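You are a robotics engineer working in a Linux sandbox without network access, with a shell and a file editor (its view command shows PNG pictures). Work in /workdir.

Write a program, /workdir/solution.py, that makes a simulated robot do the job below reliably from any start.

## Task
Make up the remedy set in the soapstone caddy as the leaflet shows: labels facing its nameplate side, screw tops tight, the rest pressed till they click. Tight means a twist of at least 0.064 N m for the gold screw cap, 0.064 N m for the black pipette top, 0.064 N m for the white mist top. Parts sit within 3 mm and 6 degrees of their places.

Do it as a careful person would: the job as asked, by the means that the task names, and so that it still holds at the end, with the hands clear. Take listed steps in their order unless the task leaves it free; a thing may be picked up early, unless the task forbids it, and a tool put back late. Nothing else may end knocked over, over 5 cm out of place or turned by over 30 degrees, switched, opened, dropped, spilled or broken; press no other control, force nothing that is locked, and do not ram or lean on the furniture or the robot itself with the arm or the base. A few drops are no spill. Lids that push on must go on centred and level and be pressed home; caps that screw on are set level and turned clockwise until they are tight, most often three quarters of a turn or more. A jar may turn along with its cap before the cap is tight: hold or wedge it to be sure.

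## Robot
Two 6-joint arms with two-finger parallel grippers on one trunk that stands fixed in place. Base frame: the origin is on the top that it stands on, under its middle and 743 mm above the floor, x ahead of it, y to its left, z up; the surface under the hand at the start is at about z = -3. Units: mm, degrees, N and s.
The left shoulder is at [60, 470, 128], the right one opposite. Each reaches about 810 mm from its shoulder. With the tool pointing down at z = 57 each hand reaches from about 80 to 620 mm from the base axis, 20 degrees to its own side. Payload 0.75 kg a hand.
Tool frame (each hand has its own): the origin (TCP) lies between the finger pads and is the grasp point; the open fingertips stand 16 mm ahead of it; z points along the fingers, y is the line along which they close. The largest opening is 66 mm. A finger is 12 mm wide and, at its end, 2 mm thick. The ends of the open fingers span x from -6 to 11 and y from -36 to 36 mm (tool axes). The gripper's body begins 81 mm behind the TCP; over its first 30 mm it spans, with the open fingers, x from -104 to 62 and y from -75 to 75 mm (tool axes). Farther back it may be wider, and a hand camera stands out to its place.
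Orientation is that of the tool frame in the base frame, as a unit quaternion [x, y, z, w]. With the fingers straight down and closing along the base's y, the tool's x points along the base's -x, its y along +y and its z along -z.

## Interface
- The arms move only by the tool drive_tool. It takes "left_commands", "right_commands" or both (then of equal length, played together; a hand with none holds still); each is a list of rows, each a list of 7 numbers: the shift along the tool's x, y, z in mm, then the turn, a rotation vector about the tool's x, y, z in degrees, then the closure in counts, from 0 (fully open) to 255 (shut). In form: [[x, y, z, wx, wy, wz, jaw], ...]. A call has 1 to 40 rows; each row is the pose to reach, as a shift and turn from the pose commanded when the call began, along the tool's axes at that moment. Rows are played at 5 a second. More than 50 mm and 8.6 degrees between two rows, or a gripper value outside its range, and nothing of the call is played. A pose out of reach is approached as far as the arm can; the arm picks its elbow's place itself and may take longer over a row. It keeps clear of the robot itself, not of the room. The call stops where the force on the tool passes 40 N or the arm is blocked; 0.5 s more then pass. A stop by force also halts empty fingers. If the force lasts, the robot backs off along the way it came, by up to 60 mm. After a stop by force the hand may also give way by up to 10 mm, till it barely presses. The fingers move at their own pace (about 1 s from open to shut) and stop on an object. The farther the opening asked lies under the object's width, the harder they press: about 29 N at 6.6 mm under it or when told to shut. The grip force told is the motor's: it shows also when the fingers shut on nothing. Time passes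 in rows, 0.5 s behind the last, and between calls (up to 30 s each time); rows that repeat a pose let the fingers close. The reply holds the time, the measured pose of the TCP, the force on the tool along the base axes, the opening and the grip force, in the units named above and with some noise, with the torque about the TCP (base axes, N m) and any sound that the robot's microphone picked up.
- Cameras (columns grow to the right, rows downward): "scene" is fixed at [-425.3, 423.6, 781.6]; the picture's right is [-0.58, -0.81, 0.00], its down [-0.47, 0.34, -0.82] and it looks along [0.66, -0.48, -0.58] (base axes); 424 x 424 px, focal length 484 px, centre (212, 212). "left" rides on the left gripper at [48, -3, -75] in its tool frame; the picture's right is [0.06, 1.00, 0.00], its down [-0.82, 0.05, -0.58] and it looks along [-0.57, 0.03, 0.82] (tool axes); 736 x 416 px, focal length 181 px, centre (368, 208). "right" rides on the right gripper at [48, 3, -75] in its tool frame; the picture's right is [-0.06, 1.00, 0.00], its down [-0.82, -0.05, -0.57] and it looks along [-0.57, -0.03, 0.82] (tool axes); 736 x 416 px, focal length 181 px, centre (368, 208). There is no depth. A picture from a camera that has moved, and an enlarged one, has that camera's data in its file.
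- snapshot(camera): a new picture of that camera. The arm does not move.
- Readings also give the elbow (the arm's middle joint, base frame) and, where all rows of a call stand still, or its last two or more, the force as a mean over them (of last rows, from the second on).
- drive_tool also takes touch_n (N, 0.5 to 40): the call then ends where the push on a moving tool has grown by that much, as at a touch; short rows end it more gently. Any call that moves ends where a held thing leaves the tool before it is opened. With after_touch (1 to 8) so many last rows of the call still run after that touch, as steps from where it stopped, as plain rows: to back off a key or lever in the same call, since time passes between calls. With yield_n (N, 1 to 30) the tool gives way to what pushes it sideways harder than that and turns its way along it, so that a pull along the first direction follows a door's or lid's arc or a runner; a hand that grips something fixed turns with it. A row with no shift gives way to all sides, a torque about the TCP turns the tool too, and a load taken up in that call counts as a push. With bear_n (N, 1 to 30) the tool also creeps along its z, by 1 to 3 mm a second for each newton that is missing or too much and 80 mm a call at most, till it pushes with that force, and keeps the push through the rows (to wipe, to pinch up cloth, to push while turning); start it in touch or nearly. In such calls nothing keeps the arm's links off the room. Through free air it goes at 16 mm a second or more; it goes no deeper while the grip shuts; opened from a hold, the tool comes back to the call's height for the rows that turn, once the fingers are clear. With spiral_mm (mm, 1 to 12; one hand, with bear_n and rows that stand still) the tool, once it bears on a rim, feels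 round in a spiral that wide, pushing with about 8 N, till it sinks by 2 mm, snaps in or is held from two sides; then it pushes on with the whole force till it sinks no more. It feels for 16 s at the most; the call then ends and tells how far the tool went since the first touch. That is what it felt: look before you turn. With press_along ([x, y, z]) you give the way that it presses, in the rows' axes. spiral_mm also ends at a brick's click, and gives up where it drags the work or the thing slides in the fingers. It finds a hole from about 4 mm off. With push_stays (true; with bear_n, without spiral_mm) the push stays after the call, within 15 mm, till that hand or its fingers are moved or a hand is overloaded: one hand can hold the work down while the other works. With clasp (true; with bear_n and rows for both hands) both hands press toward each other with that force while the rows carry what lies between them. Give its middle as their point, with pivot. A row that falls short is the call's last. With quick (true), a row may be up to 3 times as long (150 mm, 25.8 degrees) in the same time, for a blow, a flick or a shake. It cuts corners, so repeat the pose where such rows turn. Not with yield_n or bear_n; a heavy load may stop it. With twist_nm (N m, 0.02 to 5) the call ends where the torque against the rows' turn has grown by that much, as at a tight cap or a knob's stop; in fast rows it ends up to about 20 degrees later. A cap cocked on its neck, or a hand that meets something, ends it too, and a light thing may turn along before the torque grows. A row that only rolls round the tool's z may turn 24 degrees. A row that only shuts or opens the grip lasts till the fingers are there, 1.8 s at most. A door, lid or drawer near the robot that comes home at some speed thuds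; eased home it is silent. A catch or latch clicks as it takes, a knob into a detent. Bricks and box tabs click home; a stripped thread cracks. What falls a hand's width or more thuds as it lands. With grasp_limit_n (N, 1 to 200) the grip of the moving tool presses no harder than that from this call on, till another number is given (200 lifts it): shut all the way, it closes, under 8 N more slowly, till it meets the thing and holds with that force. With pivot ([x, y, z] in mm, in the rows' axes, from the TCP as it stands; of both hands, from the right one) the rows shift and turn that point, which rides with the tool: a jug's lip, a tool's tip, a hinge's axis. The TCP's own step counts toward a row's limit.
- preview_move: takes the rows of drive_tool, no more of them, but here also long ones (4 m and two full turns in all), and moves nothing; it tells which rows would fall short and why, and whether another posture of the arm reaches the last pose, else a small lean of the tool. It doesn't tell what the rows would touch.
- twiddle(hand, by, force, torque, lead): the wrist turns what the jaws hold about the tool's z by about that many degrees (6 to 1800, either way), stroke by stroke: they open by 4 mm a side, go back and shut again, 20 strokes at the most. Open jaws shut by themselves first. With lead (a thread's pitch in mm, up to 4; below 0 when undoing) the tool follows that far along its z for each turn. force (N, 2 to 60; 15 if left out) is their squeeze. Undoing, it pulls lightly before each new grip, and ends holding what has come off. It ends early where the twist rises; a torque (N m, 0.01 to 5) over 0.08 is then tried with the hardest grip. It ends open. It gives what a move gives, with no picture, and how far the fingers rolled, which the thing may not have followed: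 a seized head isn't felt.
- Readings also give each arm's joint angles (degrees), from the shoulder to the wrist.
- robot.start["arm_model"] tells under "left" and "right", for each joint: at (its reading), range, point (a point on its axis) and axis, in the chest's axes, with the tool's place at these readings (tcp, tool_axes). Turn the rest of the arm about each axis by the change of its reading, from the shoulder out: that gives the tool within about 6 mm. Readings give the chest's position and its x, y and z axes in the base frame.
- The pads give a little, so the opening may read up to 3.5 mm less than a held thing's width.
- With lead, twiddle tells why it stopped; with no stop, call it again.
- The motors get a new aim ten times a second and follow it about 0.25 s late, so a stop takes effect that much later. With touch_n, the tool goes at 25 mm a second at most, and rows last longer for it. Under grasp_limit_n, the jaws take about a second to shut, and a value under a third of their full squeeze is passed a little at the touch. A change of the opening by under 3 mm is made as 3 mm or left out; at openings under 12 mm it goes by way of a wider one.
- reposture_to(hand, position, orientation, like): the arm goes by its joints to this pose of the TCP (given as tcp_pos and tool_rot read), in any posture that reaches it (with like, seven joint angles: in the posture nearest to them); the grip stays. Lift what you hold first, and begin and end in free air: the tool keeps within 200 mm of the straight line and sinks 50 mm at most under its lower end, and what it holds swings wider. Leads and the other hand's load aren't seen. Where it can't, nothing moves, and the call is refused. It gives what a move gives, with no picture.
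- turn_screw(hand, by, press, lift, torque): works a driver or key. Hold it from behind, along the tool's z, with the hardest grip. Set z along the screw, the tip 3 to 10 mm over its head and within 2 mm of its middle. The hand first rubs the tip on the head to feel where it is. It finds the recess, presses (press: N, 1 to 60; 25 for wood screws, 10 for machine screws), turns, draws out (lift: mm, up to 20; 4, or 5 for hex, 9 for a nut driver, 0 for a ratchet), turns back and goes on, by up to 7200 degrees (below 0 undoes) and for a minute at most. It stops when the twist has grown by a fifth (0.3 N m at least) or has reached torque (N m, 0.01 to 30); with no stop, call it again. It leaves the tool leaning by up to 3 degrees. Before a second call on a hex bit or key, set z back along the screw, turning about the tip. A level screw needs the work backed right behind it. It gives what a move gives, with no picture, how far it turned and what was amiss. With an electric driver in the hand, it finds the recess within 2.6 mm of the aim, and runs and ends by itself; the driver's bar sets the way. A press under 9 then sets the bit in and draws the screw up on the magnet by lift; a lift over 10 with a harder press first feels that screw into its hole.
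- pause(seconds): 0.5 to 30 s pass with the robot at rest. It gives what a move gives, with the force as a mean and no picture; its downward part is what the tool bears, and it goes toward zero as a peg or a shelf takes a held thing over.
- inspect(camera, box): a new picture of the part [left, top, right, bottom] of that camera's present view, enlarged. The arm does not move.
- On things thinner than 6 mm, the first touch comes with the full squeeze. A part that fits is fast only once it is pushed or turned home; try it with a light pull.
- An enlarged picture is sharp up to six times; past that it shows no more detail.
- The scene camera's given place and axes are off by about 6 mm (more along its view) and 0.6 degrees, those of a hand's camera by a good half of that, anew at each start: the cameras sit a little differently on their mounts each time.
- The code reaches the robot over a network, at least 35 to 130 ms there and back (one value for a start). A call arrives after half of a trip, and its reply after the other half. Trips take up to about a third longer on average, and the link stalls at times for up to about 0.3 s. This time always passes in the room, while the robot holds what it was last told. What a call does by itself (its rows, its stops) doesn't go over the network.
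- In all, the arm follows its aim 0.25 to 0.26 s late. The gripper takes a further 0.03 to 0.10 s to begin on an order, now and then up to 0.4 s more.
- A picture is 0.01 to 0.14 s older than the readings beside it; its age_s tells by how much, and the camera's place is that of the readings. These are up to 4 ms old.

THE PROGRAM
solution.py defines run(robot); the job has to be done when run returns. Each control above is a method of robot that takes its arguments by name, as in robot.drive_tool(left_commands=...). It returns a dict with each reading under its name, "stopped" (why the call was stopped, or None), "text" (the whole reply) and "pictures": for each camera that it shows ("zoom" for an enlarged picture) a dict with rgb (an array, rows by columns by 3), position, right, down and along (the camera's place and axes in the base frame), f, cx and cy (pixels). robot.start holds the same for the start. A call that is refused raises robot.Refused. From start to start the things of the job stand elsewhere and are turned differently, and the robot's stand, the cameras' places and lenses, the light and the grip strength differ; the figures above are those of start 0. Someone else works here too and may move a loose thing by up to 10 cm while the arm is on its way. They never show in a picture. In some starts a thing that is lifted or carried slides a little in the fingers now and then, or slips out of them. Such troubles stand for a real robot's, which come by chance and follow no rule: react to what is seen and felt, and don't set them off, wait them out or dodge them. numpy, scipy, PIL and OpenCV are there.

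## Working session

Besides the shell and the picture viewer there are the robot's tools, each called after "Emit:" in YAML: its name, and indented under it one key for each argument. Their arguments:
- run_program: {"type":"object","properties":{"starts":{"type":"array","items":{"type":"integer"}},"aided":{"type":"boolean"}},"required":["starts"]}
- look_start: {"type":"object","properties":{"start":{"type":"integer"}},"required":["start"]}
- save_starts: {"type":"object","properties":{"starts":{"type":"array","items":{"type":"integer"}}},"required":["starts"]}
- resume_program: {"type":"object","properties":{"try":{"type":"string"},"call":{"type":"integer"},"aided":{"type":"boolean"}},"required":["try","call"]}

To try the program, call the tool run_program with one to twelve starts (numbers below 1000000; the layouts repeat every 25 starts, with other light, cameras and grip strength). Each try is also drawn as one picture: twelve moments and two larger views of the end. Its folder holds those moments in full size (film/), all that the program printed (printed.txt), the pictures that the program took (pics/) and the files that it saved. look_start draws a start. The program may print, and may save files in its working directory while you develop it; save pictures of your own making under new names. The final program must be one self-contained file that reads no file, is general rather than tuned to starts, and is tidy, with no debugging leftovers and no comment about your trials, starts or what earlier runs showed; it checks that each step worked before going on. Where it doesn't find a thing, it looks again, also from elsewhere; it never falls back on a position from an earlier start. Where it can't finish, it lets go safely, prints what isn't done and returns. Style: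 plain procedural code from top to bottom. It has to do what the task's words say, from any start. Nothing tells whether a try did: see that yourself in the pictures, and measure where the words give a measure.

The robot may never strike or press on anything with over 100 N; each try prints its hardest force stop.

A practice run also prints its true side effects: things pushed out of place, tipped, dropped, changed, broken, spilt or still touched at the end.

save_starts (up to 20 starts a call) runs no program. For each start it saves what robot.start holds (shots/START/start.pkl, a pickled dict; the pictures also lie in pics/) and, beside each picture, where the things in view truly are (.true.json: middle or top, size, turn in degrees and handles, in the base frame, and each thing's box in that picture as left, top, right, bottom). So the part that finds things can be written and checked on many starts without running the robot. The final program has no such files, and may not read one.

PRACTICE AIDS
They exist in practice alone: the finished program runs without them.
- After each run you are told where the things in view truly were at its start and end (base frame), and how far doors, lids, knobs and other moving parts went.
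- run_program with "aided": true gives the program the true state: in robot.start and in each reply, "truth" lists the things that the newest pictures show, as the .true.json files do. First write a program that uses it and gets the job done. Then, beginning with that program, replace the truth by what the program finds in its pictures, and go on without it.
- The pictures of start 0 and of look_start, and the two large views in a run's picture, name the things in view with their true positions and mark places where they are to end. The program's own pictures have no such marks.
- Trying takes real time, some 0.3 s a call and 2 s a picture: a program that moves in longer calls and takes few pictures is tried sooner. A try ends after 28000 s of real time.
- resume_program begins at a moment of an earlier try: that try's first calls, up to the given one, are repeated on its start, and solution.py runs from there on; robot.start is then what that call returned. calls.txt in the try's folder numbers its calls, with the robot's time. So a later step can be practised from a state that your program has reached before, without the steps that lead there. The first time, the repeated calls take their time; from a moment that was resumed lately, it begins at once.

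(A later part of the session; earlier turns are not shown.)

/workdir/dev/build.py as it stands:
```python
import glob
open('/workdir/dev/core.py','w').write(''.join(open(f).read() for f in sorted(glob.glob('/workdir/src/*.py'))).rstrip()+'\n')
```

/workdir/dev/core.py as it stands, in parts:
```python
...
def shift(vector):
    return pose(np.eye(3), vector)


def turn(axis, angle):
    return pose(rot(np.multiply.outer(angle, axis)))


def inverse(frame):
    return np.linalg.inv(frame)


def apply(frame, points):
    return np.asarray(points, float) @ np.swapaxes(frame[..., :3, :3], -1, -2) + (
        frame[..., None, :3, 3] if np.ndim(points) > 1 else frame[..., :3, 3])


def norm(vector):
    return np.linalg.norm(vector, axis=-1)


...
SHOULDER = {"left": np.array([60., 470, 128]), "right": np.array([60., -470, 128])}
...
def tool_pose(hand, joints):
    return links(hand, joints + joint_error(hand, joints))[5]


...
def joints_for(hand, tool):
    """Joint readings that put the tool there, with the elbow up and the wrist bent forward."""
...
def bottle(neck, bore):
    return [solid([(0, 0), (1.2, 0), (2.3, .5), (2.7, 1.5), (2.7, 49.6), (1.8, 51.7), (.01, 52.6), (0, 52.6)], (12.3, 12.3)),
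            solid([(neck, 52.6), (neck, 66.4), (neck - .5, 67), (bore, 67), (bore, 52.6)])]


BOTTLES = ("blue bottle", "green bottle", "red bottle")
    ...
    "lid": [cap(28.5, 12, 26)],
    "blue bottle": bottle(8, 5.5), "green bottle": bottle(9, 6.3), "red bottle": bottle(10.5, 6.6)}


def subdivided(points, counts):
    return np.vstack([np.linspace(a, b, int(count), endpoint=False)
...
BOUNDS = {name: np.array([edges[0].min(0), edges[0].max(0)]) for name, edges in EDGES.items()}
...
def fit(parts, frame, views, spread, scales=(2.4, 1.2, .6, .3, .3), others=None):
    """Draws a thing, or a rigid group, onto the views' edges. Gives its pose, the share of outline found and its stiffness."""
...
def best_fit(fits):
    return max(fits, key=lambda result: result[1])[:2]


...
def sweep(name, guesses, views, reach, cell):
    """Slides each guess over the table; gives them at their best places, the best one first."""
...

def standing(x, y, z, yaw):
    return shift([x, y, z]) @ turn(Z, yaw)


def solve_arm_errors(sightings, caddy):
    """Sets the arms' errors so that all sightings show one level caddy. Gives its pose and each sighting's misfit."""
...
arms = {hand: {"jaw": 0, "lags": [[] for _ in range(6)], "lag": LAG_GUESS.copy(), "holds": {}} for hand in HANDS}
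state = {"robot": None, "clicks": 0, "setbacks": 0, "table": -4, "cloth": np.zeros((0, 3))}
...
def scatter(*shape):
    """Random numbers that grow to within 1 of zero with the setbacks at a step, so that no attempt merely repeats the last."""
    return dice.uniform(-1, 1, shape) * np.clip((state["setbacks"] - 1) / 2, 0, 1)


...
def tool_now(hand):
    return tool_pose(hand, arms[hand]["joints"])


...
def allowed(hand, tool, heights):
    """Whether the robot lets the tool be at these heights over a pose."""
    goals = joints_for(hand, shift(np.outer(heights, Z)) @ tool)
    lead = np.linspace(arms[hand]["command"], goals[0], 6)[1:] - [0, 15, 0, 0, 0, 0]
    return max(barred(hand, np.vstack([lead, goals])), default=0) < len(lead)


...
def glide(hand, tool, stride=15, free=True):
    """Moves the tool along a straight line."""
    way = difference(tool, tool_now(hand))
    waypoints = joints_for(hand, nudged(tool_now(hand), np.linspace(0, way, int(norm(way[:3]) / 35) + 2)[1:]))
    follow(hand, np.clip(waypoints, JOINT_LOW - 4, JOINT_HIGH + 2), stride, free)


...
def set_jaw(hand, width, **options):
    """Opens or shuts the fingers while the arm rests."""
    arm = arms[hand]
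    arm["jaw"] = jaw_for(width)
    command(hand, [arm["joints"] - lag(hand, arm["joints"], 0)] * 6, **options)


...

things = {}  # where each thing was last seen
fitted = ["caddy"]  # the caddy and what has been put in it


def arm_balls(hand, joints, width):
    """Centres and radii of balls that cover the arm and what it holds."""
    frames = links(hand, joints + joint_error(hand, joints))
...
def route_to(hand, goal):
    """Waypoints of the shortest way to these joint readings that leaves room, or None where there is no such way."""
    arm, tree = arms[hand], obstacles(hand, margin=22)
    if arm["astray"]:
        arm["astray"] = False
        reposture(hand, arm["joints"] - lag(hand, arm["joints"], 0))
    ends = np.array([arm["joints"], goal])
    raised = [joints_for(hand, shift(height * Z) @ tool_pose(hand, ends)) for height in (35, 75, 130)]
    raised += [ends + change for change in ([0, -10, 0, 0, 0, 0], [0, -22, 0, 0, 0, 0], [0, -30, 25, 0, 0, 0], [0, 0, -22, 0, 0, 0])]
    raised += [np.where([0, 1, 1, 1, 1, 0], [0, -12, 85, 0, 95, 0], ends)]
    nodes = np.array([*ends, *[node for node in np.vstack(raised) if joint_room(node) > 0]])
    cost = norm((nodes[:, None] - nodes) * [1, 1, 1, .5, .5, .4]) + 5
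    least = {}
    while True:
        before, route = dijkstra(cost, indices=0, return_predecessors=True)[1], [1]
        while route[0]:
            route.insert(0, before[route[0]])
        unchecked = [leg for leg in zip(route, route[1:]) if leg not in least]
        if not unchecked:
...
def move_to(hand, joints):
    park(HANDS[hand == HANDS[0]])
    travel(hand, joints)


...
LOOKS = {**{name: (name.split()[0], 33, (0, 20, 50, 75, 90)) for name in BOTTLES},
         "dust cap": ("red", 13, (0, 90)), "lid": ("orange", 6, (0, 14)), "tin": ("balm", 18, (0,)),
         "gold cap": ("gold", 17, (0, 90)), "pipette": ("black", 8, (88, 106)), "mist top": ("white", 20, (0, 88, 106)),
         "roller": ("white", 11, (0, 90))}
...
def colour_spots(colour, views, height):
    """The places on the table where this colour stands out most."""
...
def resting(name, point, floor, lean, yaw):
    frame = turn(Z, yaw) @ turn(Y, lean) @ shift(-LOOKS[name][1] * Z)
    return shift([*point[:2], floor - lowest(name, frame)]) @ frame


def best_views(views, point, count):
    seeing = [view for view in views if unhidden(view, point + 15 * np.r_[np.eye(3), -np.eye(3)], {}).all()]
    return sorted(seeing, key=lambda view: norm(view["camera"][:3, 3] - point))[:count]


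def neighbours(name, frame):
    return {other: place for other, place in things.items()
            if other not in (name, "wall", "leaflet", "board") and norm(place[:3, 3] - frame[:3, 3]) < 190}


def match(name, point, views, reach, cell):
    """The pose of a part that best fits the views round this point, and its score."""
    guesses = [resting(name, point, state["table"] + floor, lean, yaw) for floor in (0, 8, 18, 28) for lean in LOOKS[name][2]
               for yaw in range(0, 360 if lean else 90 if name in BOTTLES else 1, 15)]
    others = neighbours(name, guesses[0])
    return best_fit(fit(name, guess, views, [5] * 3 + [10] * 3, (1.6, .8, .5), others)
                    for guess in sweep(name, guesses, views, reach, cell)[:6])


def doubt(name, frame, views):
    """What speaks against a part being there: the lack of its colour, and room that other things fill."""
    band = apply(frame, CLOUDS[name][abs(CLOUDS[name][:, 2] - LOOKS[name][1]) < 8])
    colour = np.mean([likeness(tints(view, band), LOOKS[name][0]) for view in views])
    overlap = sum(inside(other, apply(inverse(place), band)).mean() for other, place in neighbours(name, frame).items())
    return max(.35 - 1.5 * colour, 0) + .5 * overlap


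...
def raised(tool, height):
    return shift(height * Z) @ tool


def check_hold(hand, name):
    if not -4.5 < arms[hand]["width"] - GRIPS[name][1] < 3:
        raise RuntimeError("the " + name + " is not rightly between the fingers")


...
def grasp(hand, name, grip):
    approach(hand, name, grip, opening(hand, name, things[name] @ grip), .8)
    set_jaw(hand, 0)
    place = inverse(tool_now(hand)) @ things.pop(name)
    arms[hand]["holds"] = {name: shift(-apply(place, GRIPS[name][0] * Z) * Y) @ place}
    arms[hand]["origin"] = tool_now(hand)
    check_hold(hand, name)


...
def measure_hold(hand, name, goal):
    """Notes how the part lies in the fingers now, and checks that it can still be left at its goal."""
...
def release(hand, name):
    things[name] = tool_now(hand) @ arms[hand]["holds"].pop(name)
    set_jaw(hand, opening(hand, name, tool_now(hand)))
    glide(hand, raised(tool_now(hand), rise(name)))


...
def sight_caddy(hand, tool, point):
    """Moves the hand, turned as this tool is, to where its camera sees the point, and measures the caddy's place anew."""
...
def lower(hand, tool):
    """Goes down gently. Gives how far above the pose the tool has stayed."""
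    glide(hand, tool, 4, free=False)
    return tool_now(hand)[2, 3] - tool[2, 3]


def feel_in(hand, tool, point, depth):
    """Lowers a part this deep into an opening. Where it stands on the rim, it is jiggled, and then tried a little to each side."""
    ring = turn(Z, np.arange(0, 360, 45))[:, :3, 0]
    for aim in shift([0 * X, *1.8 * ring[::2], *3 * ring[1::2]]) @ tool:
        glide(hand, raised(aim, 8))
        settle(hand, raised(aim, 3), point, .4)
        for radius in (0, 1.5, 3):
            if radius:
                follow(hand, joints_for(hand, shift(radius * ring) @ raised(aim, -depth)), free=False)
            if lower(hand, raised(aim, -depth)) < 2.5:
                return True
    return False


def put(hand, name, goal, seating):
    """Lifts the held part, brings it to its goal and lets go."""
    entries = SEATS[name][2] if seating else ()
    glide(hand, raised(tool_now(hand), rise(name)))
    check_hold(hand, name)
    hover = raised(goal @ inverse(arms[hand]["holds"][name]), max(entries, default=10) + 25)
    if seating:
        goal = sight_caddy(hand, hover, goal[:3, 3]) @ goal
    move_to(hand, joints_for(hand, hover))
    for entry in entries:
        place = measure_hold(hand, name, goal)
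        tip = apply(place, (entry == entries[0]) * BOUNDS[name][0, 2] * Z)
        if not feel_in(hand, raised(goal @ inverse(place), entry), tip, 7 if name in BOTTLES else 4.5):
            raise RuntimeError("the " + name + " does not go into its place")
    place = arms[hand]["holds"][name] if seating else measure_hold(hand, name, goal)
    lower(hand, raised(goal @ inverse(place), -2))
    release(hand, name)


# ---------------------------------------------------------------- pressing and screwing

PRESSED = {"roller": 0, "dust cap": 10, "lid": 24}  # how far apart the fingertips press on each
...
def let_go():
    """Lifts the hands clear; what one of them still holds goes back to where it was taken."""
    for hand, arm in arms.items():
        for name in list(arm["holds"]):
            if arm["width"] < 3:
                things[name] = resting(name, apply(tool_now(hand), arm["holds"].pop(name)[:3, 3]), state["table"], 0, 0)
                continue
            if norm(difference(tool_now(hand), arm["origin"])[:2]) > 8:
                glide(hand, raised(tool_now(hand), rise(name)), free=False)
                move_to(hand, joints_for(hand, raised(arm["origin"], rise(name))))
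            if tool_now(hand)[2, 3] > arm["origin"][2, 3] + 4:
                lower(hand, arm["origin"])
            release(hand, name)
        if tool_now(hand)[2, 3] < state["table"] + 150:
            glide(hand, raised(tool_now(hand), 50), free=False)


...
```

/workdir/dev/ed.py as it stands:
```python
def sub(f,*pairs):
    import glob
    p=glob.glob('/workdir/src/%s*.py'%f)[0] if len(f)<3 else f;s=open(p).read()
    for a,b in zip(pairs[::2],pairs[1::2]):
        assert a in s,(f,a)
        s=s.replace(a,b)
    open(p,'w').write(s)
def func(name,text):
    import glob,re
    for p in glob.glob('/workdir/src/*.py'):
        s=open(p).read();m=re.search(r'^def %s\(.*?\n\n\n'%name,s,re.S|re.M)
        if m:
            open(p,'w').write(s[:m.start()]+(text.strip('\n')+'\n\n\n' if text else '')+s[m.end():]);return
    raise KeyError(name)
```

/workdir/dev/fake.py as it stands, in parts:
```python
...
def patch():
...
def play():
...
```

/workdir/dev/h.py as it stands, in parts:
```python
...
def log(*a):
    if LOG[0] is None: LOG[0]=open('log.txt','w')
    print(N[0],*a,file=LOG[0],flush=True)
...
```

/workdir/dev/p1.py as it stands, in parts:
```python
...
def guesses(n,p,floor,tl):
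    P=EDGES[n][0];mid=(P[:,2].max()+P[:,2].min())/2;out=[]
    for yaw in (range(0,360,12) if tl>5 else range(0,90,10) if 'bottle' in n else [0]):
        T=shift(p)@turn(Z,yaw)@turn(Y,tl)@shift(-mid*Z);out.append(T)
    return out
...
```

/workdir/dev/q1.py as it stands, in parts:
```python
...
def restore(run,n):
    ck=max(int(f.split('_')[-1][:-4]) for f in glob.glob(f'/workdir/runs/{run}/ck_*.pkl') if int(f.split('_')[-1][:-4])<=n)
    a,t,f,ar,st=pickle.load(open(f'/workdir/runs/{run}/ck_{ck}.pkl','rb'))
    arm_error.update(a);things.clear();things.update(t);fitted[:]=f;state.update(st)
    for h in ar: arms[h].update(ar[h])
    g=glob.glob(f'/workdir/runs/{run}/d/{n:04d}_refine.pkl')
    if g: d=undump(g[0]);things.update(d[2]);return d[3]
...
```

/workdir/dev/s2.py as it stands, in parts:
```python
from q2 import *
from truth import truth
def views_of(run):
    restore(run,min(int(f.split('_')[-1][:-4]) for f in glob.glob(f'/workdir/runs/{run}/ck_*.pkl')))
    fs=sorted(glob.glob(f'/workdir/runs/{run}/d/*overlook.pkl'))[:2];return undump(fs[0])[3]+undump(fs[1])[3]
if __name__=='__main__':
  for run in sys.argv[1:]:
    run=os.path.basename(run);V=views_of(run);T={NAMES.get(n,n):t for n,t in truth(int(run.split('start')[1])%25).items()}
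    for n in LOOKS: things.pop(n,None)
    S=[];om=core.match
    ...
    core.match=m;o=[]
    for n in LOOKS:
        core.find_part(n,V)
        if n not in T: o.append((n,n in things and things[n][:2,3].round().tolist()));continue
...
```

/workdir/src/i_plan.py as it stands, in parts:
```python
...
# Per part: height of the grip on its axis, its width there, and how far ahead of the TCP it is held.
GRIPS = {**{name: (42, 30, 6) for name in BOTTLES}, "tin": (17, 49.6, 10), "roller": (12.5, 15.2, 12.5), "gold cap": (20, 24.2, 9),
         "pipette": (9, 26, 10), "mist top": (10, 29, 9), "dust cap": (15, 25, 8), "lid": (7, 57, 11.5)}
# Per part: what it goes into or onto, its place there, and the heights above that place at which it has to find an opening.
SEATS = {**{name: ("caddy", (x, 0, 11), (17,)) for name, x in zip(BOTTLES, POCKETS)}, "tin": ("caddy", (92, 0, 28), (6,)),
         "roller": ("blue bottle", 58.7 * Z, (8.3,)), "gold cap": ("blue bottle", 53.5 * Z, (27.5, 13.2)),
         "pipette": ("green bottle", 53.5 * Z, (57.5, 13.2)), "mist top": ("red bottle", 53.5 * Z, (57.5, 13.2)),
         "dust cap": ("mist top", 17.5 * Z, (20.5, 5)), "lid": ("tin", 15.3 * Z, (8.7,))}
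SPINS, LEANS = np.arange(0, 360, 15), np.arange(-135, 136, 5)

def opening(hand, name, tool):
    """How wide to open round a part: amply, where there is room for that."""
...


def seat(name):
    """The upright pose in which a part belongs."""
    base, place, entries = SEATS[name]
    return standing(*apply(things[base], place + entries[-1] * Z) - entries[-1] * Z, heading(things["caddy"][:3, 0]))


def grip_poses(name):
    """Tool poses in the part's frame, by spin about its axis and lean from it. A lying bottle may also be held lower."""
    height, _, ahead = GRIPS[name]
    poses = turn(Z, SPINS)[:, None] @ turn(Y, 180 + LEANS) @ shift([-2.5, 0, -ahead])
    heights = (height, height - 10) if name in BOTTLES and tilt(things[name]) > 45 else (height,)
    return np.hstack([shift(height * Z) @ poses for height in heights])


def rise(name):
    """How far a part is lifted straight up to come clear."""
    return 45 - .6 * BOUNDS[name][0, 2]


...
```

```bash
cd /workdir/dev; cp -r ../src /tmp/src_038; python3 - <<'EOF'
import glob,re,collections,numpy as np
S=collections.defaultdict(list)
for f in glob.glob('/workdir/runs/03[4678]_start*/log.txt'):
    c=collections.Counter()
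    for l in open(f):
        m=re.match(r'\d+ SEAT (.*?) (-?\d+\.\d) \[(.*?)\]',l)
        if m: c[m[1]]+=1;e=np.array(m[3].split(),float);S[m[1],c[m[1]]].append([float(m[2]),np.hypot(*e[:2]),np.hypot(*e[3:5]),abs(e[5])])
for k in sorted(S): v=np.array(S[k]);print(k,len(v),'h %.1f..%.1f'%(v[:,0].min(),v[:,0].max()),'xy %.1f tilt %.1f yaw %.1f'%tuple(v[:,1:].max(0)))
EOF
cat > /tmp/e4.py <<'EOF'
import sys,re; sys.path.insert(0,'/workdir/dev')
from ed import *
s=open('/workdir/src/i_plan.py').read()
seats=s[s.index('# Per part: what it goes into'):s.index('SPINS, LEANS')]
seatf=s[s.index('def seat(name):'):s.index('def grip_poses')]
sub('i_',seats,'',seatf,'')
sub('f_','''
things = {}  # where each thing was last seen
fitted = ["caddy"]  # the caddy and what has been put in it
''','')
sub('b_','''"red bottle": bottle(10.5, 6.6)}


''','''"red bottle": bottle(10.5, 6.6)}
'''+seats.replace('# Per part: what it goes into or onto, its place there, and the heights above that place at which it has to find an opening.',
"# The parts in the leaflet's order: what each goes into or onto, its place there, and how far above that it has to find an opening.")+'''
things = {}  # where each thing was last seen
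fitted = ["caddy"]  # the caddy and what has been put in it


'''+seatf)
func('raised','')
sub('a_','''def inverse(frame):''','''def raised(frame, height):
    return shift(np.multiply.outer(height, Z)) @ frame


def standing(x, y, z, yaw):
    return shift([x, y, z]) @ turn(Z, yaw)


def inverse(frame):''')
sub('d_','''def standing(x, y, z, yaw):
    return shift([x, y, z]) @ turn(Z, yaw)


''','')
sub('e_','shift(np.outer(heights, Z)) @ tool','raised(tool, heights)')
sub('f_','''    raised = [joints_for(hand, shift(height * Z) @ tool_pose(hand, ends)) for height in (35, 75, 130)]
    raised += [ends''','''    detours = [joints_for(hand, raised(tool_pose(hand, ends), height)) for height in (35, 75, 130)]
    detours += [ends''','    raised += [np.where','    detours += [np.where','np.vstack(raised)','np.vstack(detours)')
sub('g_','''    others = neighbours(name, guesses[0])
    return best_fit(fit(name, guess, views, [5] * 3 + [10] * 3, (1.6, .8, .5), others)
                    for guess in sweep(name, guesses, views, reach, cell)[:6])
''','''    guesses = sweep(name, guesses, views, reach, cell)[:6]
    if SEATS[name][0] in fitted and norm(seat(name)[:2, 3] - point[:2]) < 10:
        guesses.append(raised(seat(name), 3))
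    return best_fit(fit(name, guess, views, [5] * 3 + [10] * 3, (1.6, .8, .5), neighbours(name, guess)) for guess in guesses)
''')
func('find_part','''
def likely_spots(name, views):
    """Places at which to seek a part, each with its rank among those of its kind."""
    if name == "mist top":
        yield 0, apply(things["holder"], [0, 42, 80])
    for height in (30, 14) if name in (*BOTTLES, "tin") else (14, 32):
        yield from enumerate(colour_spots(LOOKS[name][0], views, height))
    for corner in ((105, 105, 10), (105, -105, 10)):
        yield 2, SHOULDER["right"] * [1, 1, 0] + corner
    if SEATS[name][0] in fitted:
        yield 2, seat(name)[:3, 3]


def find_part(name, views):
    """Notes where a part lies, if these views show it."""
    things.pop(name, None)
    best = (None, .25)
    for tried, (rank, point) in enumerate(likely_spots(name, views)):
        if best[1] > max(.5 - .02 * tried, .36):
            break
        seeing = best_views(views, point, 3)
        if seeing:
            frame, score = match(name, point, seeing, 30, 1.3)
            best = best_fit([best, (frame, score - doubt(name, frame, seeing) - min(.02 * rank, .12) + .1 * scatter())])
    if best[0] is not None:
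        things[name] = best[0]
''')
sub('j_','''def feel_in(''','''def set_down(hand, name, tool):
    """Goes down to this pose in short steps, till the held part stands on something, and lets go."""
    for height in np.arange(min(tool_now(hand)[2, 3] - tool[2, 3], 40) // 5 * 5 - 2, -3, -5):
        if lower(hand, raised(tool, height)) > 3.5:
            break
    release(hand, name)


def feel_in(''')
func('put','''
def put(hand, name, goal, seating):
    """Lifts the held part, brings it to its goal and lets go."""
    entries = SEATS[name][2] if seating else (10,)
    glide(hand, raised(tool_now(hand), rise(name)))
    check_hold(hand, name)
    tool = goal @ inverse(arms[hand]["holds"][name])
    if seating:
        goal = sight_caddy(hand, raised(tool, entries[0] + 25), goal[:3, 3]) @ goal
    move_to(hand, joints_for(hand, raised(tool, entries[0] + 25)))
    if not seating:
        set_down(hand, name, tool)
        return
    for entry in entries:
        place = measure_hold(hand, name, goal)
        tool, tip = goal @ inverse(place), apply(place, (entry == entries[0]) * BOUNDS[name][0, 2] * Z)
        if not feel_in(hand, raised(tool, entry), tip, 7 if name in BOTTLES else 4.5):
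            raise RuntimeError("the " + name + " does not go into its place")
    lower(hand, raised(tool, -2))
    release(hand, name)
''')
sub('l_','''            if arm["width"] < 3:
''','''            set_jaw(hand, 0)
            if arm["width"] < 3:
''','''            if tool_now(hand)[2, 3] > arm["origin"][2, 3] + 4:
                lower(hand, arm["origin"])
            release(hand, name)
''','''            set_down(hand, name, arm["origin"])
''')
EOF
python3 /tmp/e4.py; python3 build.py; export OMP_NUM_THREADS=1; (python3 s2.py ../runs/038_start134 ../runs/034_start106 ../runs/037_start118 > /tmp/s2a.txt 2>&1 &) 
cat > /tmp/t7.py <<'EOF'
import sys; sys.path.insert(0,'/workdir/dev')
from fake import *
patch();restore('038_start129',124)
for n,h in (('lid',12),('dust cap',26),('gold cap',34)): things[n]=shift([*things[n][:2,3],state['table']+h])@turn(Y,180)
things['mist top']=resting('mist top',[450,-230],state['table'],106,40)
print(play())
EOF
python3 /tmp/t7.py; sleep 100; cut -c1-500 /tmp/s2a.txt
```

```text
('blue bottle', 1) 30 h -0.5..0.0 xy 1.1 tilt 0.7 yaw 2.3
('dust cap', 1) 29 h -0.0..1.4 xy 0.9 tilt 1.4 yaw 3.3
('dust cap', 2) 27 h -0.4..0.4 xy 0.6 tilt 1.2 yaw 3.3
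('gold cap', 1) 30 h 3.8..4.9 xy 1.3 tilt 0.8 yaw 3.2
('gold cap', 2) 30 h 1.3..2.2 xy 1.2 tilt 0.7 yaw 3.4
('gold cap', 3) 30 h -0.6..0.4 xy 0.9 tilt 0.9 yaw 3.6
('green bottle', 1) 30 h -0.7..0.0 xy 0.9 tilt 1.1 yaw 2.9
('lid', 1) 30 h 0.1..1.5 xy 0.9 tilt 1.3 yaw 3.6
('lid', 2) 28 h -0.1..0.3 xy 1.5 tilt 1.4 yaw 3.0
('mist top', 1) 30 h 4.0..4.5 xy 1.1 tilt 0.7 yaw 6.2
('mist top', 2) 30 h 1.3..1.8 xy 1.4 tilt 0.6 yaw 7.9
('mist top', 3) 30 h -0.5..-0.0 xy 0.9 tilt 0.7 yaw 7.3
('pipette', 1) 30 h 4.2..5.1 xy 1.2 tilt 0.8 yaw 2.6
('pipette', 2) 30 h 1.7..2.4 xy 1.3 tilt 1.0 yaw 3.3
('pipette', 3) 30 h -0.3..0.6 xy 1.1 tilt 1.0 yaw 2.6
('red bottle', 1) 30 h -0.3..0.2 xy 1.3 tilt 0.8 yaw 2.5
('roller', 1) 30 h 1.3..2.0 xy 1.1 tilt 2.7 yaw 1.4
('roller', 2) 30 h -0.3..0.8 xy 1.2 tilt 2.7 yaw 2.0
('tin', 1) 30 h -0.0..0.2 xy 0.9 tilt 0.7 yaw 8.7
|blue l0/0 |gree l10/9 |red  r54/34 |tin l~1/0 r0/0 |roll r40/49 |gold r~50/42 r25/65 |pipe r36/49 |mist r~0/14 r45/45 |dust 
  !! With the dust cap: there is no room to grip the dust cap |lid 
  !! With the lid: there is no room to grip the lid
038_start134 39 gre 45-0 lid 46-0 rol 46-0 ['pipette MISS true [301.0, -295.0, 31.0] [([342.0, 120.0], 0.13, 0.7), ([380.0, 268.0], 0.16, 0.17), ([415.0, -370.0], 0.14, 0.06), ([385.0, 128.0], 0.17, 0.0), ([338.0, 195.0], 0.08, 0.08), ([342.0, 260.0], 0.25, 0.46), ([382.0, 190.0], 0.12, 0.17), ([288.0, 178.0], 0.15, 0.44), ([355.0, 10.0], 0.24, 0.4), ([375.0, 325.0], 0.2, 0.0), ([308.0, -102.0], 0.24, 0.39), ([330.0, -48.0], 0.25, 0.42), ([335.0, 122.0], 0.11, 0.24), ([408.0, -370.0], 0.16, 0.11
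034_start106 54 blu 48-0 gre 47-0 red 42-0 dus 49-0 tin 49-0 gol 37-0 pip 42-0 mis 34-0 rol 40-0 []
```

```bash
cd /workdir; ls; wc -l src/*; cat solution.py; cat dev/build.py; cat dev/sum.sh
```

```text
dev
pics
runs
shots
solution.py
src
start0
v
  157 src/a_geom.py
  114 src/b_shapes.py
  156 src/c_vision.py
   29 src/d_calib.py
  161 src/e_motion.py
  110 src/f_paths.py
  251 src/g_look.py
  100 src/h_study.py
  100 src/i_plan.py
  129 src/j_handle.py
   58 src/k_fasten.py
  124 src/l_job.py
 1489 total
import sys; sys.path.insert(0,'/workdir/dev')
from h import *
def run(robot):
    full(robot)
import glob
open('/workdir/dev/core.py','w').write(''.join(open(f).read() for f in sorted(glob.glob('/workdir/src/*.py'))).rstrip()+'\n')
#!/bin/bash
# summary of a run's logs
for d in /workdir/runs/$1_start*; do echo "== $(basename $d) $(grep -c 'FINAL.*True' $d/log.txt)/10 $(grep INSTALLED $d/log.txt | tail -1 | sed 's/.*cpu/cpu/') plans $(grep -c ' plan ' $d/log.txt)"; grep -h "PRINT [WT]\|CRASH\|CAL False\|SEAT.*None \[\|reply" $d/log.txt | grep -v "'heard': 'snap'" | cut -c1-150 | awk '{k=$0; sub(/^[0-9]+/,"",k); if(c[k]++<2) print}' | head -${2:-8}; done
```

```bash
cd /workdir/dev; python3 build.py; wc core.py; sed -n 1,420p core.py
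```

```text
 1487  9361 72820 core.py
"""Makes up the remedy set in the soapstone caddy. Units: mm, degrees, N, N m, s."""
import re

import cv2
import numpy as np
from scipy.ndimage import uniform_filter
from scipy.optimize import least_squares
from scipy.sparse.csgraph import dijkstra
from scipy.spatial import cKDTree
from scipy.spatial.transform import Rotation

# ---------------------------------------------------------------- poses

X, Y, Z = np.eye(3)


def rot(vector):
    vector = np.radians(vector)
    return Rotation.from_rotvec(vector.reshape(-1, 3)).as_matrix().reshape(vector.shape + (3,))


def rotvec(matrix):
    return np.degrees(Rotation.from_matrix(matrix.reshape(-1, 3, 3)).as_rotvec()).reshape(matrix.shape[:-1])


def pose(matrix, point=(0, 0, 0)):
    point = np.asarray(point, float)
    result = np.zeros(np.broadcast_shapes(matrix.shape[:-2], point.shape[:-1]) + (4, 4))
    result[..., :3, :3], result[..., :3, 3], result[..., 3, 3] = matrix, point, 1
    return result


def shift(vector):
    return pose(np.eye(3), vector)


def turn(axis, angle):
    return pose(rot(np.multiply.outer(angle, axis)))


def raised(frame, height):
    return shift(np.multiply.outer(height, Z)) @ frame


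def standing(x, y, z, yaw):
    return shift([x, y, z]) @ turn(Z, yaw)


def inverse(frame):
    return np.linalg.inv(frame)


def apply(frame, points):
    return np.asarray(points, float) @ np.swapaxes(frame[..., :3, :3], -1, -2) + (
        frame[..., None, :3, 3] if np.ndim(points) > 1 else frame[..., :3, 3])


def norm(vector):
    return np.linalg.norm(vector, axis=-1)


def unit(vector):
    return vector / np.maximum(norm(vector), 1e-9)[..., None]


def wrap(angle):
    return (angle + 180) % 360 - 180


def heading(vector):
    return np.degrees(np.arctan2(vector[..., 1], vector[..., 0]))


def tilt(frame):
    return np.degrees(np.arccos(np.clip(frame[..., 2, 2], -1, 1)))


def difference(frame, base):
    """Shift and turn from base to frame, along the outer axes."""
    spin = rotvec(frame[..., :3, :3] @ np.swapaxes(base[..., :3, :3], -1, -2))
    return np.concatenate([frame[..., :3, 3] - base[..., :3, 3], spin], -1)


def nudged(frame, step):
    return pose(rot(step[..., 3:]) @ frame[..., :3, :3], frame[..., :3, 3] + step[..., :3])


# ---------------------------------------------------------------- the arms

HANDS = ("right", "left")
SHOULDER = {"left": np.array([60., 470, 128]), "right": np.array([60., -470, 128])}
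JOINT_SIGNS = {"left": np.array([-1, 1, 1, -1, 1, -1]), "right": np.ones(6)}
JOINT_AXES = np.array([Z, Y, Y, Z, Y, Z])
UPPER_ARM, FOREARM, HAND_LENGTH = np.array([59.55, 0, 300]), 300, 199.7
JOINT_LOW = np.array([-130, -70, 20, -130, 14, -173])
JOINT_HIGH = np.array([130, 68, 170, 130, 123, 173])
CAMERA_MOUNT = {"left": pose(rot([-28.09, -26.45, 83.63]), [48.2, -3, -75]),
                "right": pose(rot([-26.88, -28.53, 90.2]), [48.2, 3, -75])}

# Per arm: six joint offsets, six joints' sag under weight, the camera's shift and turn on its mount.
ERROR_SPREAD = np.array([1, 1, 1, 2, 2, 3, .001, .05, .1, .7, .7, .001, 2.5, 2.5, 2.5, .25, .25, .25])
arm_error = {hand: np.zeros(18) for hand in HANDS}


def links(hand, joints):
    """Frames of the six links; the last one is the tool's."""
    frame, frames = np.eye(4), []
    for k, offset in enumerate((SHOULDER[hand], 0 * Z, UPPER_ARM, FOREARM * Z, 0 * Z, HAND_LENGTH * Z)):
        frame = frame @ pose(rot(joints[..., k, None] * JOINT_AXES[k]), offset)
        frames.append(frame)
    return frames


def torque_of(frames, point, force):
    """Torques about the joints of these links from a force at a point."""
    return np.stack([np.sum(np.cross(point - frame[..., :3, 3], force) * (frame[..., :3, :3] @ axis), -1) / 1000
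                     for frame, axis in zip(frames, JOINT_AXES)], -1)


def weight_torque(hand, joints):
    frames = links(hand, joints)
    masses = ((1, .8, .7 * UPPER_ARM), (2, .75, FOREARM / 2 * Z), (5, .7, [-10, 0, -110]))
    return sum(torque_of(frames, apply(frames[k], centre), -9.81 * mass * Z) * (np.arange(6) <= k)
               for k, mass, centre in masses)


def joint_error(hand, joints):
    """By how much the joints truly stand beyond their readings."""
    return arm_error[hand][:6] + arm_error[hand][6:12] * weight_torque(hand, joints)


def tool_pose(hand, joints):
    return links(hand, joints + joint_error(hand, joints))[5]


def camera_mount(hand):
    return nudged(CAMERA_MOUNT[hand], arm_error[hand][12:])


def joints_for(hand, tool):
    """Joint readings that put the tool there, with the elbow up and the wrist bent forward."""
    wrist = apply(tool, -HAND_LENGTH * Z) - SHOULDER[hand]
    span, upper = norm(wrist), norm(UPPER_ARM)
    crook = np.degrees(np.arctan2(UPPER_ARM[0], UPPER_ARM[2]))
    at_shoulder, at_elbow, from_above = np.degrees(np.arccos(np.clip(
        [(upper ** 2 + span ** 2 - FOREARM ** 2) / (2 * upper * span),
         (upper ** 2 + FOREARM ** 2 - span ** 2) / (2 * upper * FOREARM), wrist[..., 2] / span], -1, 1)))
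    arm = [heading(wrist), from_above - at_shoulder - crook, 180 - at_elbow + crook]
    rest = turn(Y, -arm[1] - arm[2]) @ turn(Z, -arm[0]) @ tool
    joints = np.stack(arm + [heading(rest[..., :2, 2]), tilt(rest), wrap(180 - heading(rest[..., 2, :2]))], -1)
    return joints - joint_error(hand, joints - joint_error(hand, joints))


def joint_room(joints):
    return np.minimum(joints - JOINT_LOW, JOINT_HIGH - joints).min(-1)


# ---------------------------------------------------------------- the things

def solid(profile, half=(0, 0), centre=(0, 0)):
    """A profile of (radius, height) swept round a rectangle; walls run up outside and down inside."""
    return np.array(profile, float), np.array(half, float), np.array(centre, float)


def slab(low, high, half):
    return solid([(0, low), (.01, low), (.01, high), (0, high)], half)


def cap(radius, height, bore):
    return solid([(bore, 6), (bore, 0), (radius, 0), (radius, height - 1), (radius - 1, height), (0, height)])


def bottle(neck, bore):
    return [solid([(0, 0), (1.2, 0), (2.3, .5), (2.7, 1.5), (2.7, 49.6), (1.8, 51.7), (.01, 52.6), (0, 52.6)], (12.3, 12.3)),
            solid([(neck, 52.6), (neck, 66.4), (neck - .5, 67), (bore, 67), (bore, 52.6)])]


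BOTTLES = ("blue bottle", "green bottle", "red bottle")
POCKETS = (-96, -36, 24)
POSTS = ((-70, 12, 60), (0, 13, 62), (70, 10, 22))
SHAPES = {
    "caddy": [slab(2.2, 28, (130, 38)), solid([(30, 28), (29.3, 28), (29.3, 34), (26.8, 34), (26.8, 28), (25, 28)], centre=(92, 0)),
              *[solid([(1, 28), (.01, 28), (.01, 11)], (16.8, 16.8), (x, 0)) for x in POCKETS]],
    "board": [slab(2, 8, (110, 80))],
    "holder": [slab(2, 8, (110, 80)), *[solid([(r, 8), (r, top), (0, top)], centre=(x, 42)) for x, r, top in POSTS]],
    "leaflet": [solid([(0, -4), (.01, -4), (.01, 0), (0, 0)], (210, 153), (0, 153))],
    "wall": [solid([(.01, -2), (.01, 2), (0, 2)], (200, .1))],
    "tin": [solid([(0, 0), (24.8, 0), (24.8, 22), (24.5, 24), (22.5, 24), (22.5, 18.5), (0, 18.5)])],
    "roller": [solid([(0, 0), (4.6, 0), (5.4, 1.2), (5.4, 8.3), (7.6, 8.3), (7.6, 16.3), (5.6, 19.5), (4.6, 19.5), (3.5, 21.4),
                      (1.8, 22.5), (0, 22.8)])],
    "gold cap": [cap(12.1, 34, 9.4)],
    "pipette": [solid([(0, -44), (1.3, -44), (3.1, -36), (3.1, 6)]), cap(13, 17, 10.2),
                solid([(8, 17), (7.1, 17), (7.1, 36), (5.6, 40.5), (2.5, 42.5), (0, 42.5)])],
    "mist top": [solid([(0, -44), (2, -44), (2, 6)]), cap(14.5, 17.5, 11.7),
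                 solid([(10, 17.5), (9.5, 17.5), (9.5, 22.5), (7, 22.5), (7, 37), (6, 38), (0, 38)])],
    "dust cap": [cap(12.5, 26, 10.5)],
    "lid": [cap(28.5, 12, 26)],
    "blue bottle": bottle(8, 5.5), "green bottle": bottle(9, 6.3), "red bottle": bottle(10.5, 6.6)}
# The parts in the leaflet's order: what each goes into or onto, its place there, and how far above that it has to find an opening.
SEATS = {**{name: ("caddy", (x, 0, 11), (17,)) for name, x in zip(BOTTLES, POCKETS)}, "tin": ("caddy", (92, 0, 28), (6,)),
         "roller": ("blue bottle", 58.7 * Z, (8.3,)), "gold cap": ("blue bottle", 53.5 * Z, (27.5, 13.2)),
         "pipette": ("green bottle", 53.5 * Z, (57.5, 13.2)), "mist top": ("red bottle", 53.5 * Z, (57.5, 13.2)),
         "dust cap": ("mist top", 17.5 * Z, (20.5, 5)), "lid": ("tin", 15.3 * Z, (8.7,))}

things = {}  # where each thing was last seen
fitted = ["caddy"]  # the caddy and what has been put in it


def seat(name):
    """The upright pose in which a part belongs."""
    base, place, entries = SEATS[name]
    return standing(*apply(things[base], place + entries[-1] * Z) - entries[-1] * Z, heading(things["caddy"][:3, 0]))


def subdivided(points, counts):
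    return np.vstack([np.linspace(a, b, int(count), endpoint=False)
                      for a, b, count in zip(points, points[1:], np.maximum(np.ceil(counts), 1))] + [points[-1:]])


def mesh(profile, half, centre, step):
    """Surface points of a solid, by place on the profile and place round it."""
    angles = np.radians(np.arange(4)[:, None] * 90 + np.linspace(0, 90, 4 if half.any() else 13))
    corners = np.array([(1, 1), (-1, 1), (-1, -1), (1, -1)])[:, None] * half + centre + 0 * angles[..., None]
    ring = np.dstack([corners, np.cos(angles), np.sin(angles)]).reshape(-1, 4)
    ring = ring[norm(ring - np.roll(ring, 1, 0)) > 1e-6]
    ring = np.vstack([ring, ring[:1]])
    ring = subdivided(ring, norm(np.diff(ring[:, :2], axis=0)) / step)[:-1]
    radius, height = subdivided(profile, abs(np.diff(profile[:, 1])) / step).T[..., None, None]
    return np.dstack([ring[:, :2] + radius * ring[:, 2:], height + 0 * ring[:, :1]])


def edge_table(solids):
    """For each edge between facets: its middle, its run and the normals on its two sides."""
    rows = []
    for profile, half, centre in solids:
        here = mesh(profile, half, centre, 1.5 + half.max() / 25)
        beside = np.roll(here, -1, 1)
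        normals = unit(np.cross(beside[1:] - here[:-1], here[1:] - beside[:-1]))
        for a, b, first, second in ((here[1:-1], beside[1:-1], normals[:-1], normals[1:]),
                                    (here[:-1], here[1:], np.roll(normals, 1, 1), normals)):
            rows.append(np.stack([(a + b) / 2, b - a, first, second], 2)[(norm(first - second) > .01) & (norm(b - a) > .1)])
    return np.vstack(rows).transpose(1, 0, 2)


def inside(name, points):
    count, height = 0, points[..., 2]
    for profile, half, centre in SHAPES[name]:
        beyond = abs(points[..., :2] - centre) - half
        radius = norm(np.maximum(beyond, 0)) + np.minimum(beyond.max(-1), 0)
        for (r0, z0), (r1, z1) in zip(profile, profile[1:]):
            if z0 != z1:
                along = (height - z0) / (z1 - z0)
                count = count + np.sign(z1 - z0) * ((along >= 0) & (along < 1) & (radius < r0 + along * (r1 - r0) - .2 * np.sign(z1 - z0)))
    return count > 0


def lowest(name, frame):
    return apply(frame, EDGES[name][0])[:, 2].min()


def filled(name):
    """Points all over and all through a thing."""
    grid = np.stack(np.meshgrid(*[np.arange(high - .5, low, -4) for low, high in BOUNDS[name].T]), -1)
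    return np.vstack([EDGES[name][0][::3], grid[inside(name, grid)]])


EDGES = {name: edge_table(solids) for name, solids in SHAPES.items()}
BOUNDS = {name: np.array([edges[0].min(0), edges[0].max(0)]) for name, edges in EDGES.items()}
CLOUDS = {name: filled(name) for name in SHAPES}


# ---------------------------------------------------------------- measuring in pictures

# A finger's outline as its camera sees it: tool x, distance outward from the pad, tool z.
FINGER_OUTLINE = np.array([(10, 3, 17), (10, -1, 17), (-3, -1, 16), (-32, 8, -53), (-34, 14, -57), (-34, 14, -76), (0, 50, -76),
                           (17, 35, -59), (24, 33, -54), (30, 22, -47), (12, 28, -20)])


def project(view, points):
    local = apply(inverse(view["camera"]), points)
    return view["centre"] + view["focal"] * local[..., :2] / np.maximum(local[..., 2:], 1)


def make_view(hand, joints, width, picture):
    """A picture with its camera's true pose and a mask of what the fingers leave open."""
    view = {"source": (hand, joints, width, picture), "rgb": np.float32(picture["rgb"]), "focal": picture["f"],
            "centre": np.array([picture["cx"], picture["cy"]]) - .5, "camera": camera_mount(hand), "slopes": {}}
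    view["open"] = np.ones(view["rgb"].shape[:2], np.float32)
    for side in (-1, 1):
        cv2.fillPoly(view["open"], [np.int32(project(view, (FINGER_OUTLINE + width / 2 * Y) * [1, side, 1]))], 0)
    view["camera"] = tool_pose(hand, joints) @ view["camera"]
    return view


def sample(image, pixels):
    if not pixels.size:
        return np.zeros(pixels.shape[:-1] + image.shape[2:])
    grid = np.float32(pixels).reshape(len(pixels), -1, 2)
    return cv2.remap(image, grid, None, cv2.INTER_LINEAR).reshape(pixels.shape[:-1] + image.shape[2:])


def slope_tensor(rgb, blur):
    """Products of the colour slopes across and down a picture, relative to its local brightness."""
    smooth = cv2.GaussianBlur(rgb, (0, 0), blur)
    across, down = cv2.Sobel(smooth, -1, 1, 0), cv2.Sobel(smooth, -1, 0, 1)
    mean = np.full((1, 3), 1 / 3)
    tensor = cv2.merge([cv2.transform(a * b, mean) for a, b in ((across, across), (across, down), (down, down))])
    light = cv2.blur(cv2.transform(smooth, mean), (int(8 * blur) | 1,) * 2) + 25
    return tensor * ((blur / 8 / light) ** 2)[..., None]


def edge_contrast(tensor, normal):
    """Contrast of edges that run square to this normal."""
    nx, ny = normal[..., 0], normal[..., 1]
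    along = tensor[..., 0] * nx * nx + 2 * tensor[..., 1] * nx * ny + tensor[..., 2] * ny * ny
    return np.sqrt(np.maximum(4 * along - 3 * (tensor[..., 0] + tensor[..., 2]), 0))


def unhidden(view, points, others):
    """Which points the camera sees past the fingers and past these other things."""
    seen = sample(view["open"], project(view, points)) > .99
    rays = unit(view["camera"][:3, 3] - points)
    probes = points[:, None] + rays[:, None] * (.8 + np.arange(24)[:, None] ** 1.5)
    for name, frame in others.items():
        local = apply(inverse(frame), probes[seen])
        blocked = ((local > BOUNDS[name][0]) & (local < BOUNDS[name][1])).all(-1)
        if blocked.any():
            blocked[blocked] = inside(name, local[blocked])
            seen[seen] = ~blocked.any(1)
    return seen


def outline(view, name, frame, others):
    """Middles and runs, in the thing's frame, of the contours and creases that show in a view."""
    middle, run, first, second = EDGES[name]
    sight = apply(inverse(frame), view["camera"][:3, 3]) - middle
    front, back = np.einsum("ij,ij->i", first, sight) > 0, np.einsum("ij,ij->i", second, sight) > 0
    shown = (front != back) | (front & (np.einsum("ij,ij->i", first, second) < .76))
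    shown[shown] = unhidden(view, apply(frame, middle[shown]), {**others, name: frame})
    return middle[shown], run[shown]


def edge_matches(view, parts, frame, others, scale):
    """For each piece of outline: how it moves with the pose, and the picture's edges near it (in scales)."""
    placed = {**others, **{name: frame @ place for name, place in parts.items()}}
    pieces = [(place, *outline(view, name, frame @ place, placed)) for name, place in parts.items()]
    middle = np.vstack([apply(place, middle) for place, middle, _ in pieces])
    run = np.vstack([run @ place[:3, :3].T for place, _, run in pieces])
    if len(middle) < 5:
        return np.zeros((0, 6)), np.zeros((0, 19)), np.zeros((0, 19)), np.zeros(0)
    pixels = project(view, apply(frame, middle))
    along = project(view, apply(frame, middle + run)) - pixels
    normal = unit(along)[:, ::-1] * [-1, 1]
    motion = np.sum((project(view, apply(nudged(frame, .01 * np.eye(6)), middle)) - pixels) * normal, -1).T / .01
    size = np.maximum(scale * norm(motion[:, :3]), 1)
    blur = 2 ** int(np.clip(np.log2(np.median(size) / 1.8), 0, 3))
    if blur not in view["slopes"]:
        view["slopes"][blur] = slope_tensor(view["rgb"], .9 * blur) * view["open"][..., None]
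    steps = np.linspace(-3, 3, 21)
    probes = pixels[:, None] + (size[:, None] * steps)[..., None] * normal[:, None]
    contrast = edge_contrast(sample(view["slopes"][blur], probes), normal[:, None])
    before, peak, after = contrast[:, :-2], contrast[:, 1:-1], contrast[:, 2:]
    offset = steps[1:-1] + .15 * np.clip((after - before) / np.maximum(2 * peak - before - after, 1e-9), -1, 1)
    strength = (peak > before) * (peak >= after) * peak ** 2 / (peak ** 2 + .025 ** 2)
    return motion / size[:, None], offset, strength, np.minimum(norm(along) / norm(motion[:, :3]), norm(run))


def fit(parts, frame, views, spread, scales=(2.4, 1.2, .6, .3, .3), others=None):
    """Draws a thing, or a rigid group, onto the views' edges. Gives its pose, the share of outline found and its stiffness."""
    parts = {parts: np.eye(4)} if isinstance(parts, str) else parts
    prior, pull = frame, np.diag(1 / np.square(spread))
    for scale in scales:
        motion, offset, strength, length = map(
            np.concatenate, zip(*[edge_matches(view, parts, frame, others or {}, scale) for view in views]))
        step, astray = np.zeros(6), difference(frame, prior)
        for width in (1.4, 1.2, 1, .8, .7):
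            weight = strength * np.exp(-.5 * ((offset - (motion @ step)[:, None]) / width) ** 2)
            total = weight.sum(1) + 1e-9
            weighted = motion.T * (length / 2 * total / (total + .3))
            step = np.linalg.solve(weighted @ motion + pull, weighted @ ((weight * offset).sum(1) / total) - pull @ astray)
        frame = nudged(frame, step)
    return frame, length @ weight.max(1, initial=0) / (length.sum() + 10), weighted @ motion


def best_fit(fits):
    return max(fits, key=lambda result: result[1])[:2]


def plan_view(view, point, cell, half):
    """The view redrawn as if it looked straight down, with cells of this size at the point's height."""
    height = view["camera"][2, 3] - point[2]
    flat = {"camera": pose(np.diag([1., 1, -1]), view["camera"][:3, 3]), "focal": height / cell,
            "centre": half + (view["camera"][:2, 3] - point[:2]) / cell}
    grid = (np.indices((2 * half + 1,) * 2)[::-1].transpose(1, 2, 0) - half) * cell
    pixels = project(view, point + grid @ np.eye(2, 3))
    blur = max(.4 * norm(pixels[half, half] - pixels[half + 1, half + 1]) / 1.4, .3)
    flat["rgb"] = sample(cv2.GaussianBlur(view["rgb"], (0, 0), min(blur, 8)), pixels)
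    flat["open"] = cv2.erode(np.floor(sample(view["open"], pixels) + .01), np.ones((3, 3)))
    return flat


def sweep(name, guesses, views, reach, cell):
    """Slides each guess over the table; gives them at their best places, the best one first."""
    centre = np.mean([guess[:3, 3] for guess in guesses], 0)
    span, margin = int(reach / cell), int(1.6 * norm(EDGES[name][0]).max() / cell) + 3
    scores, lengths = np.zeros((len(guesses), 2 * span + 1, 2 * span + 1), np.float32), np.full(len(guesses), 20 / cell)
    for view in views:
        flat = plan_view(view, centre, cell, span + margin)
        normals = np.float32(turn(Z, np.arange(12) * 15 + 90)[:, None, None, :2, 0])
        contrast = edge_contrast(slope_tensor(flat["rgb"], .7), normals) * cv2.erode(flat["open"], np.ones((3, 3)))
        edges = np.array([cv2.GaussianBlur(layer / (layer + .05), (0, 0), .7) for layer in contrast])
        windows = np.lib.stride_tricks.sliding_window_view(edges - .7 * edges.mean(0), scores.shape[1:], (1, 2))
        flat["open"] = np.ones_like(flat["open"])
        for k, guess in enumerate(guesses):
            middle, run = outline(flat, name, guess, {})
            pixels = project(flat, apply(guess, middle))
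            along = project(flat, apply(guess, middle + run)) - pixels
            column, row = np.clip(np.int32(pixels + .5) - span, 0, 2 * margin).T
            scores[k] += np.tensordot(np.float32(norm(along)), windows[np.int32(heading(along) / 15 + 12.5) % 12, row, column], 1)
            lengths[k] += norm(along).sum()
```

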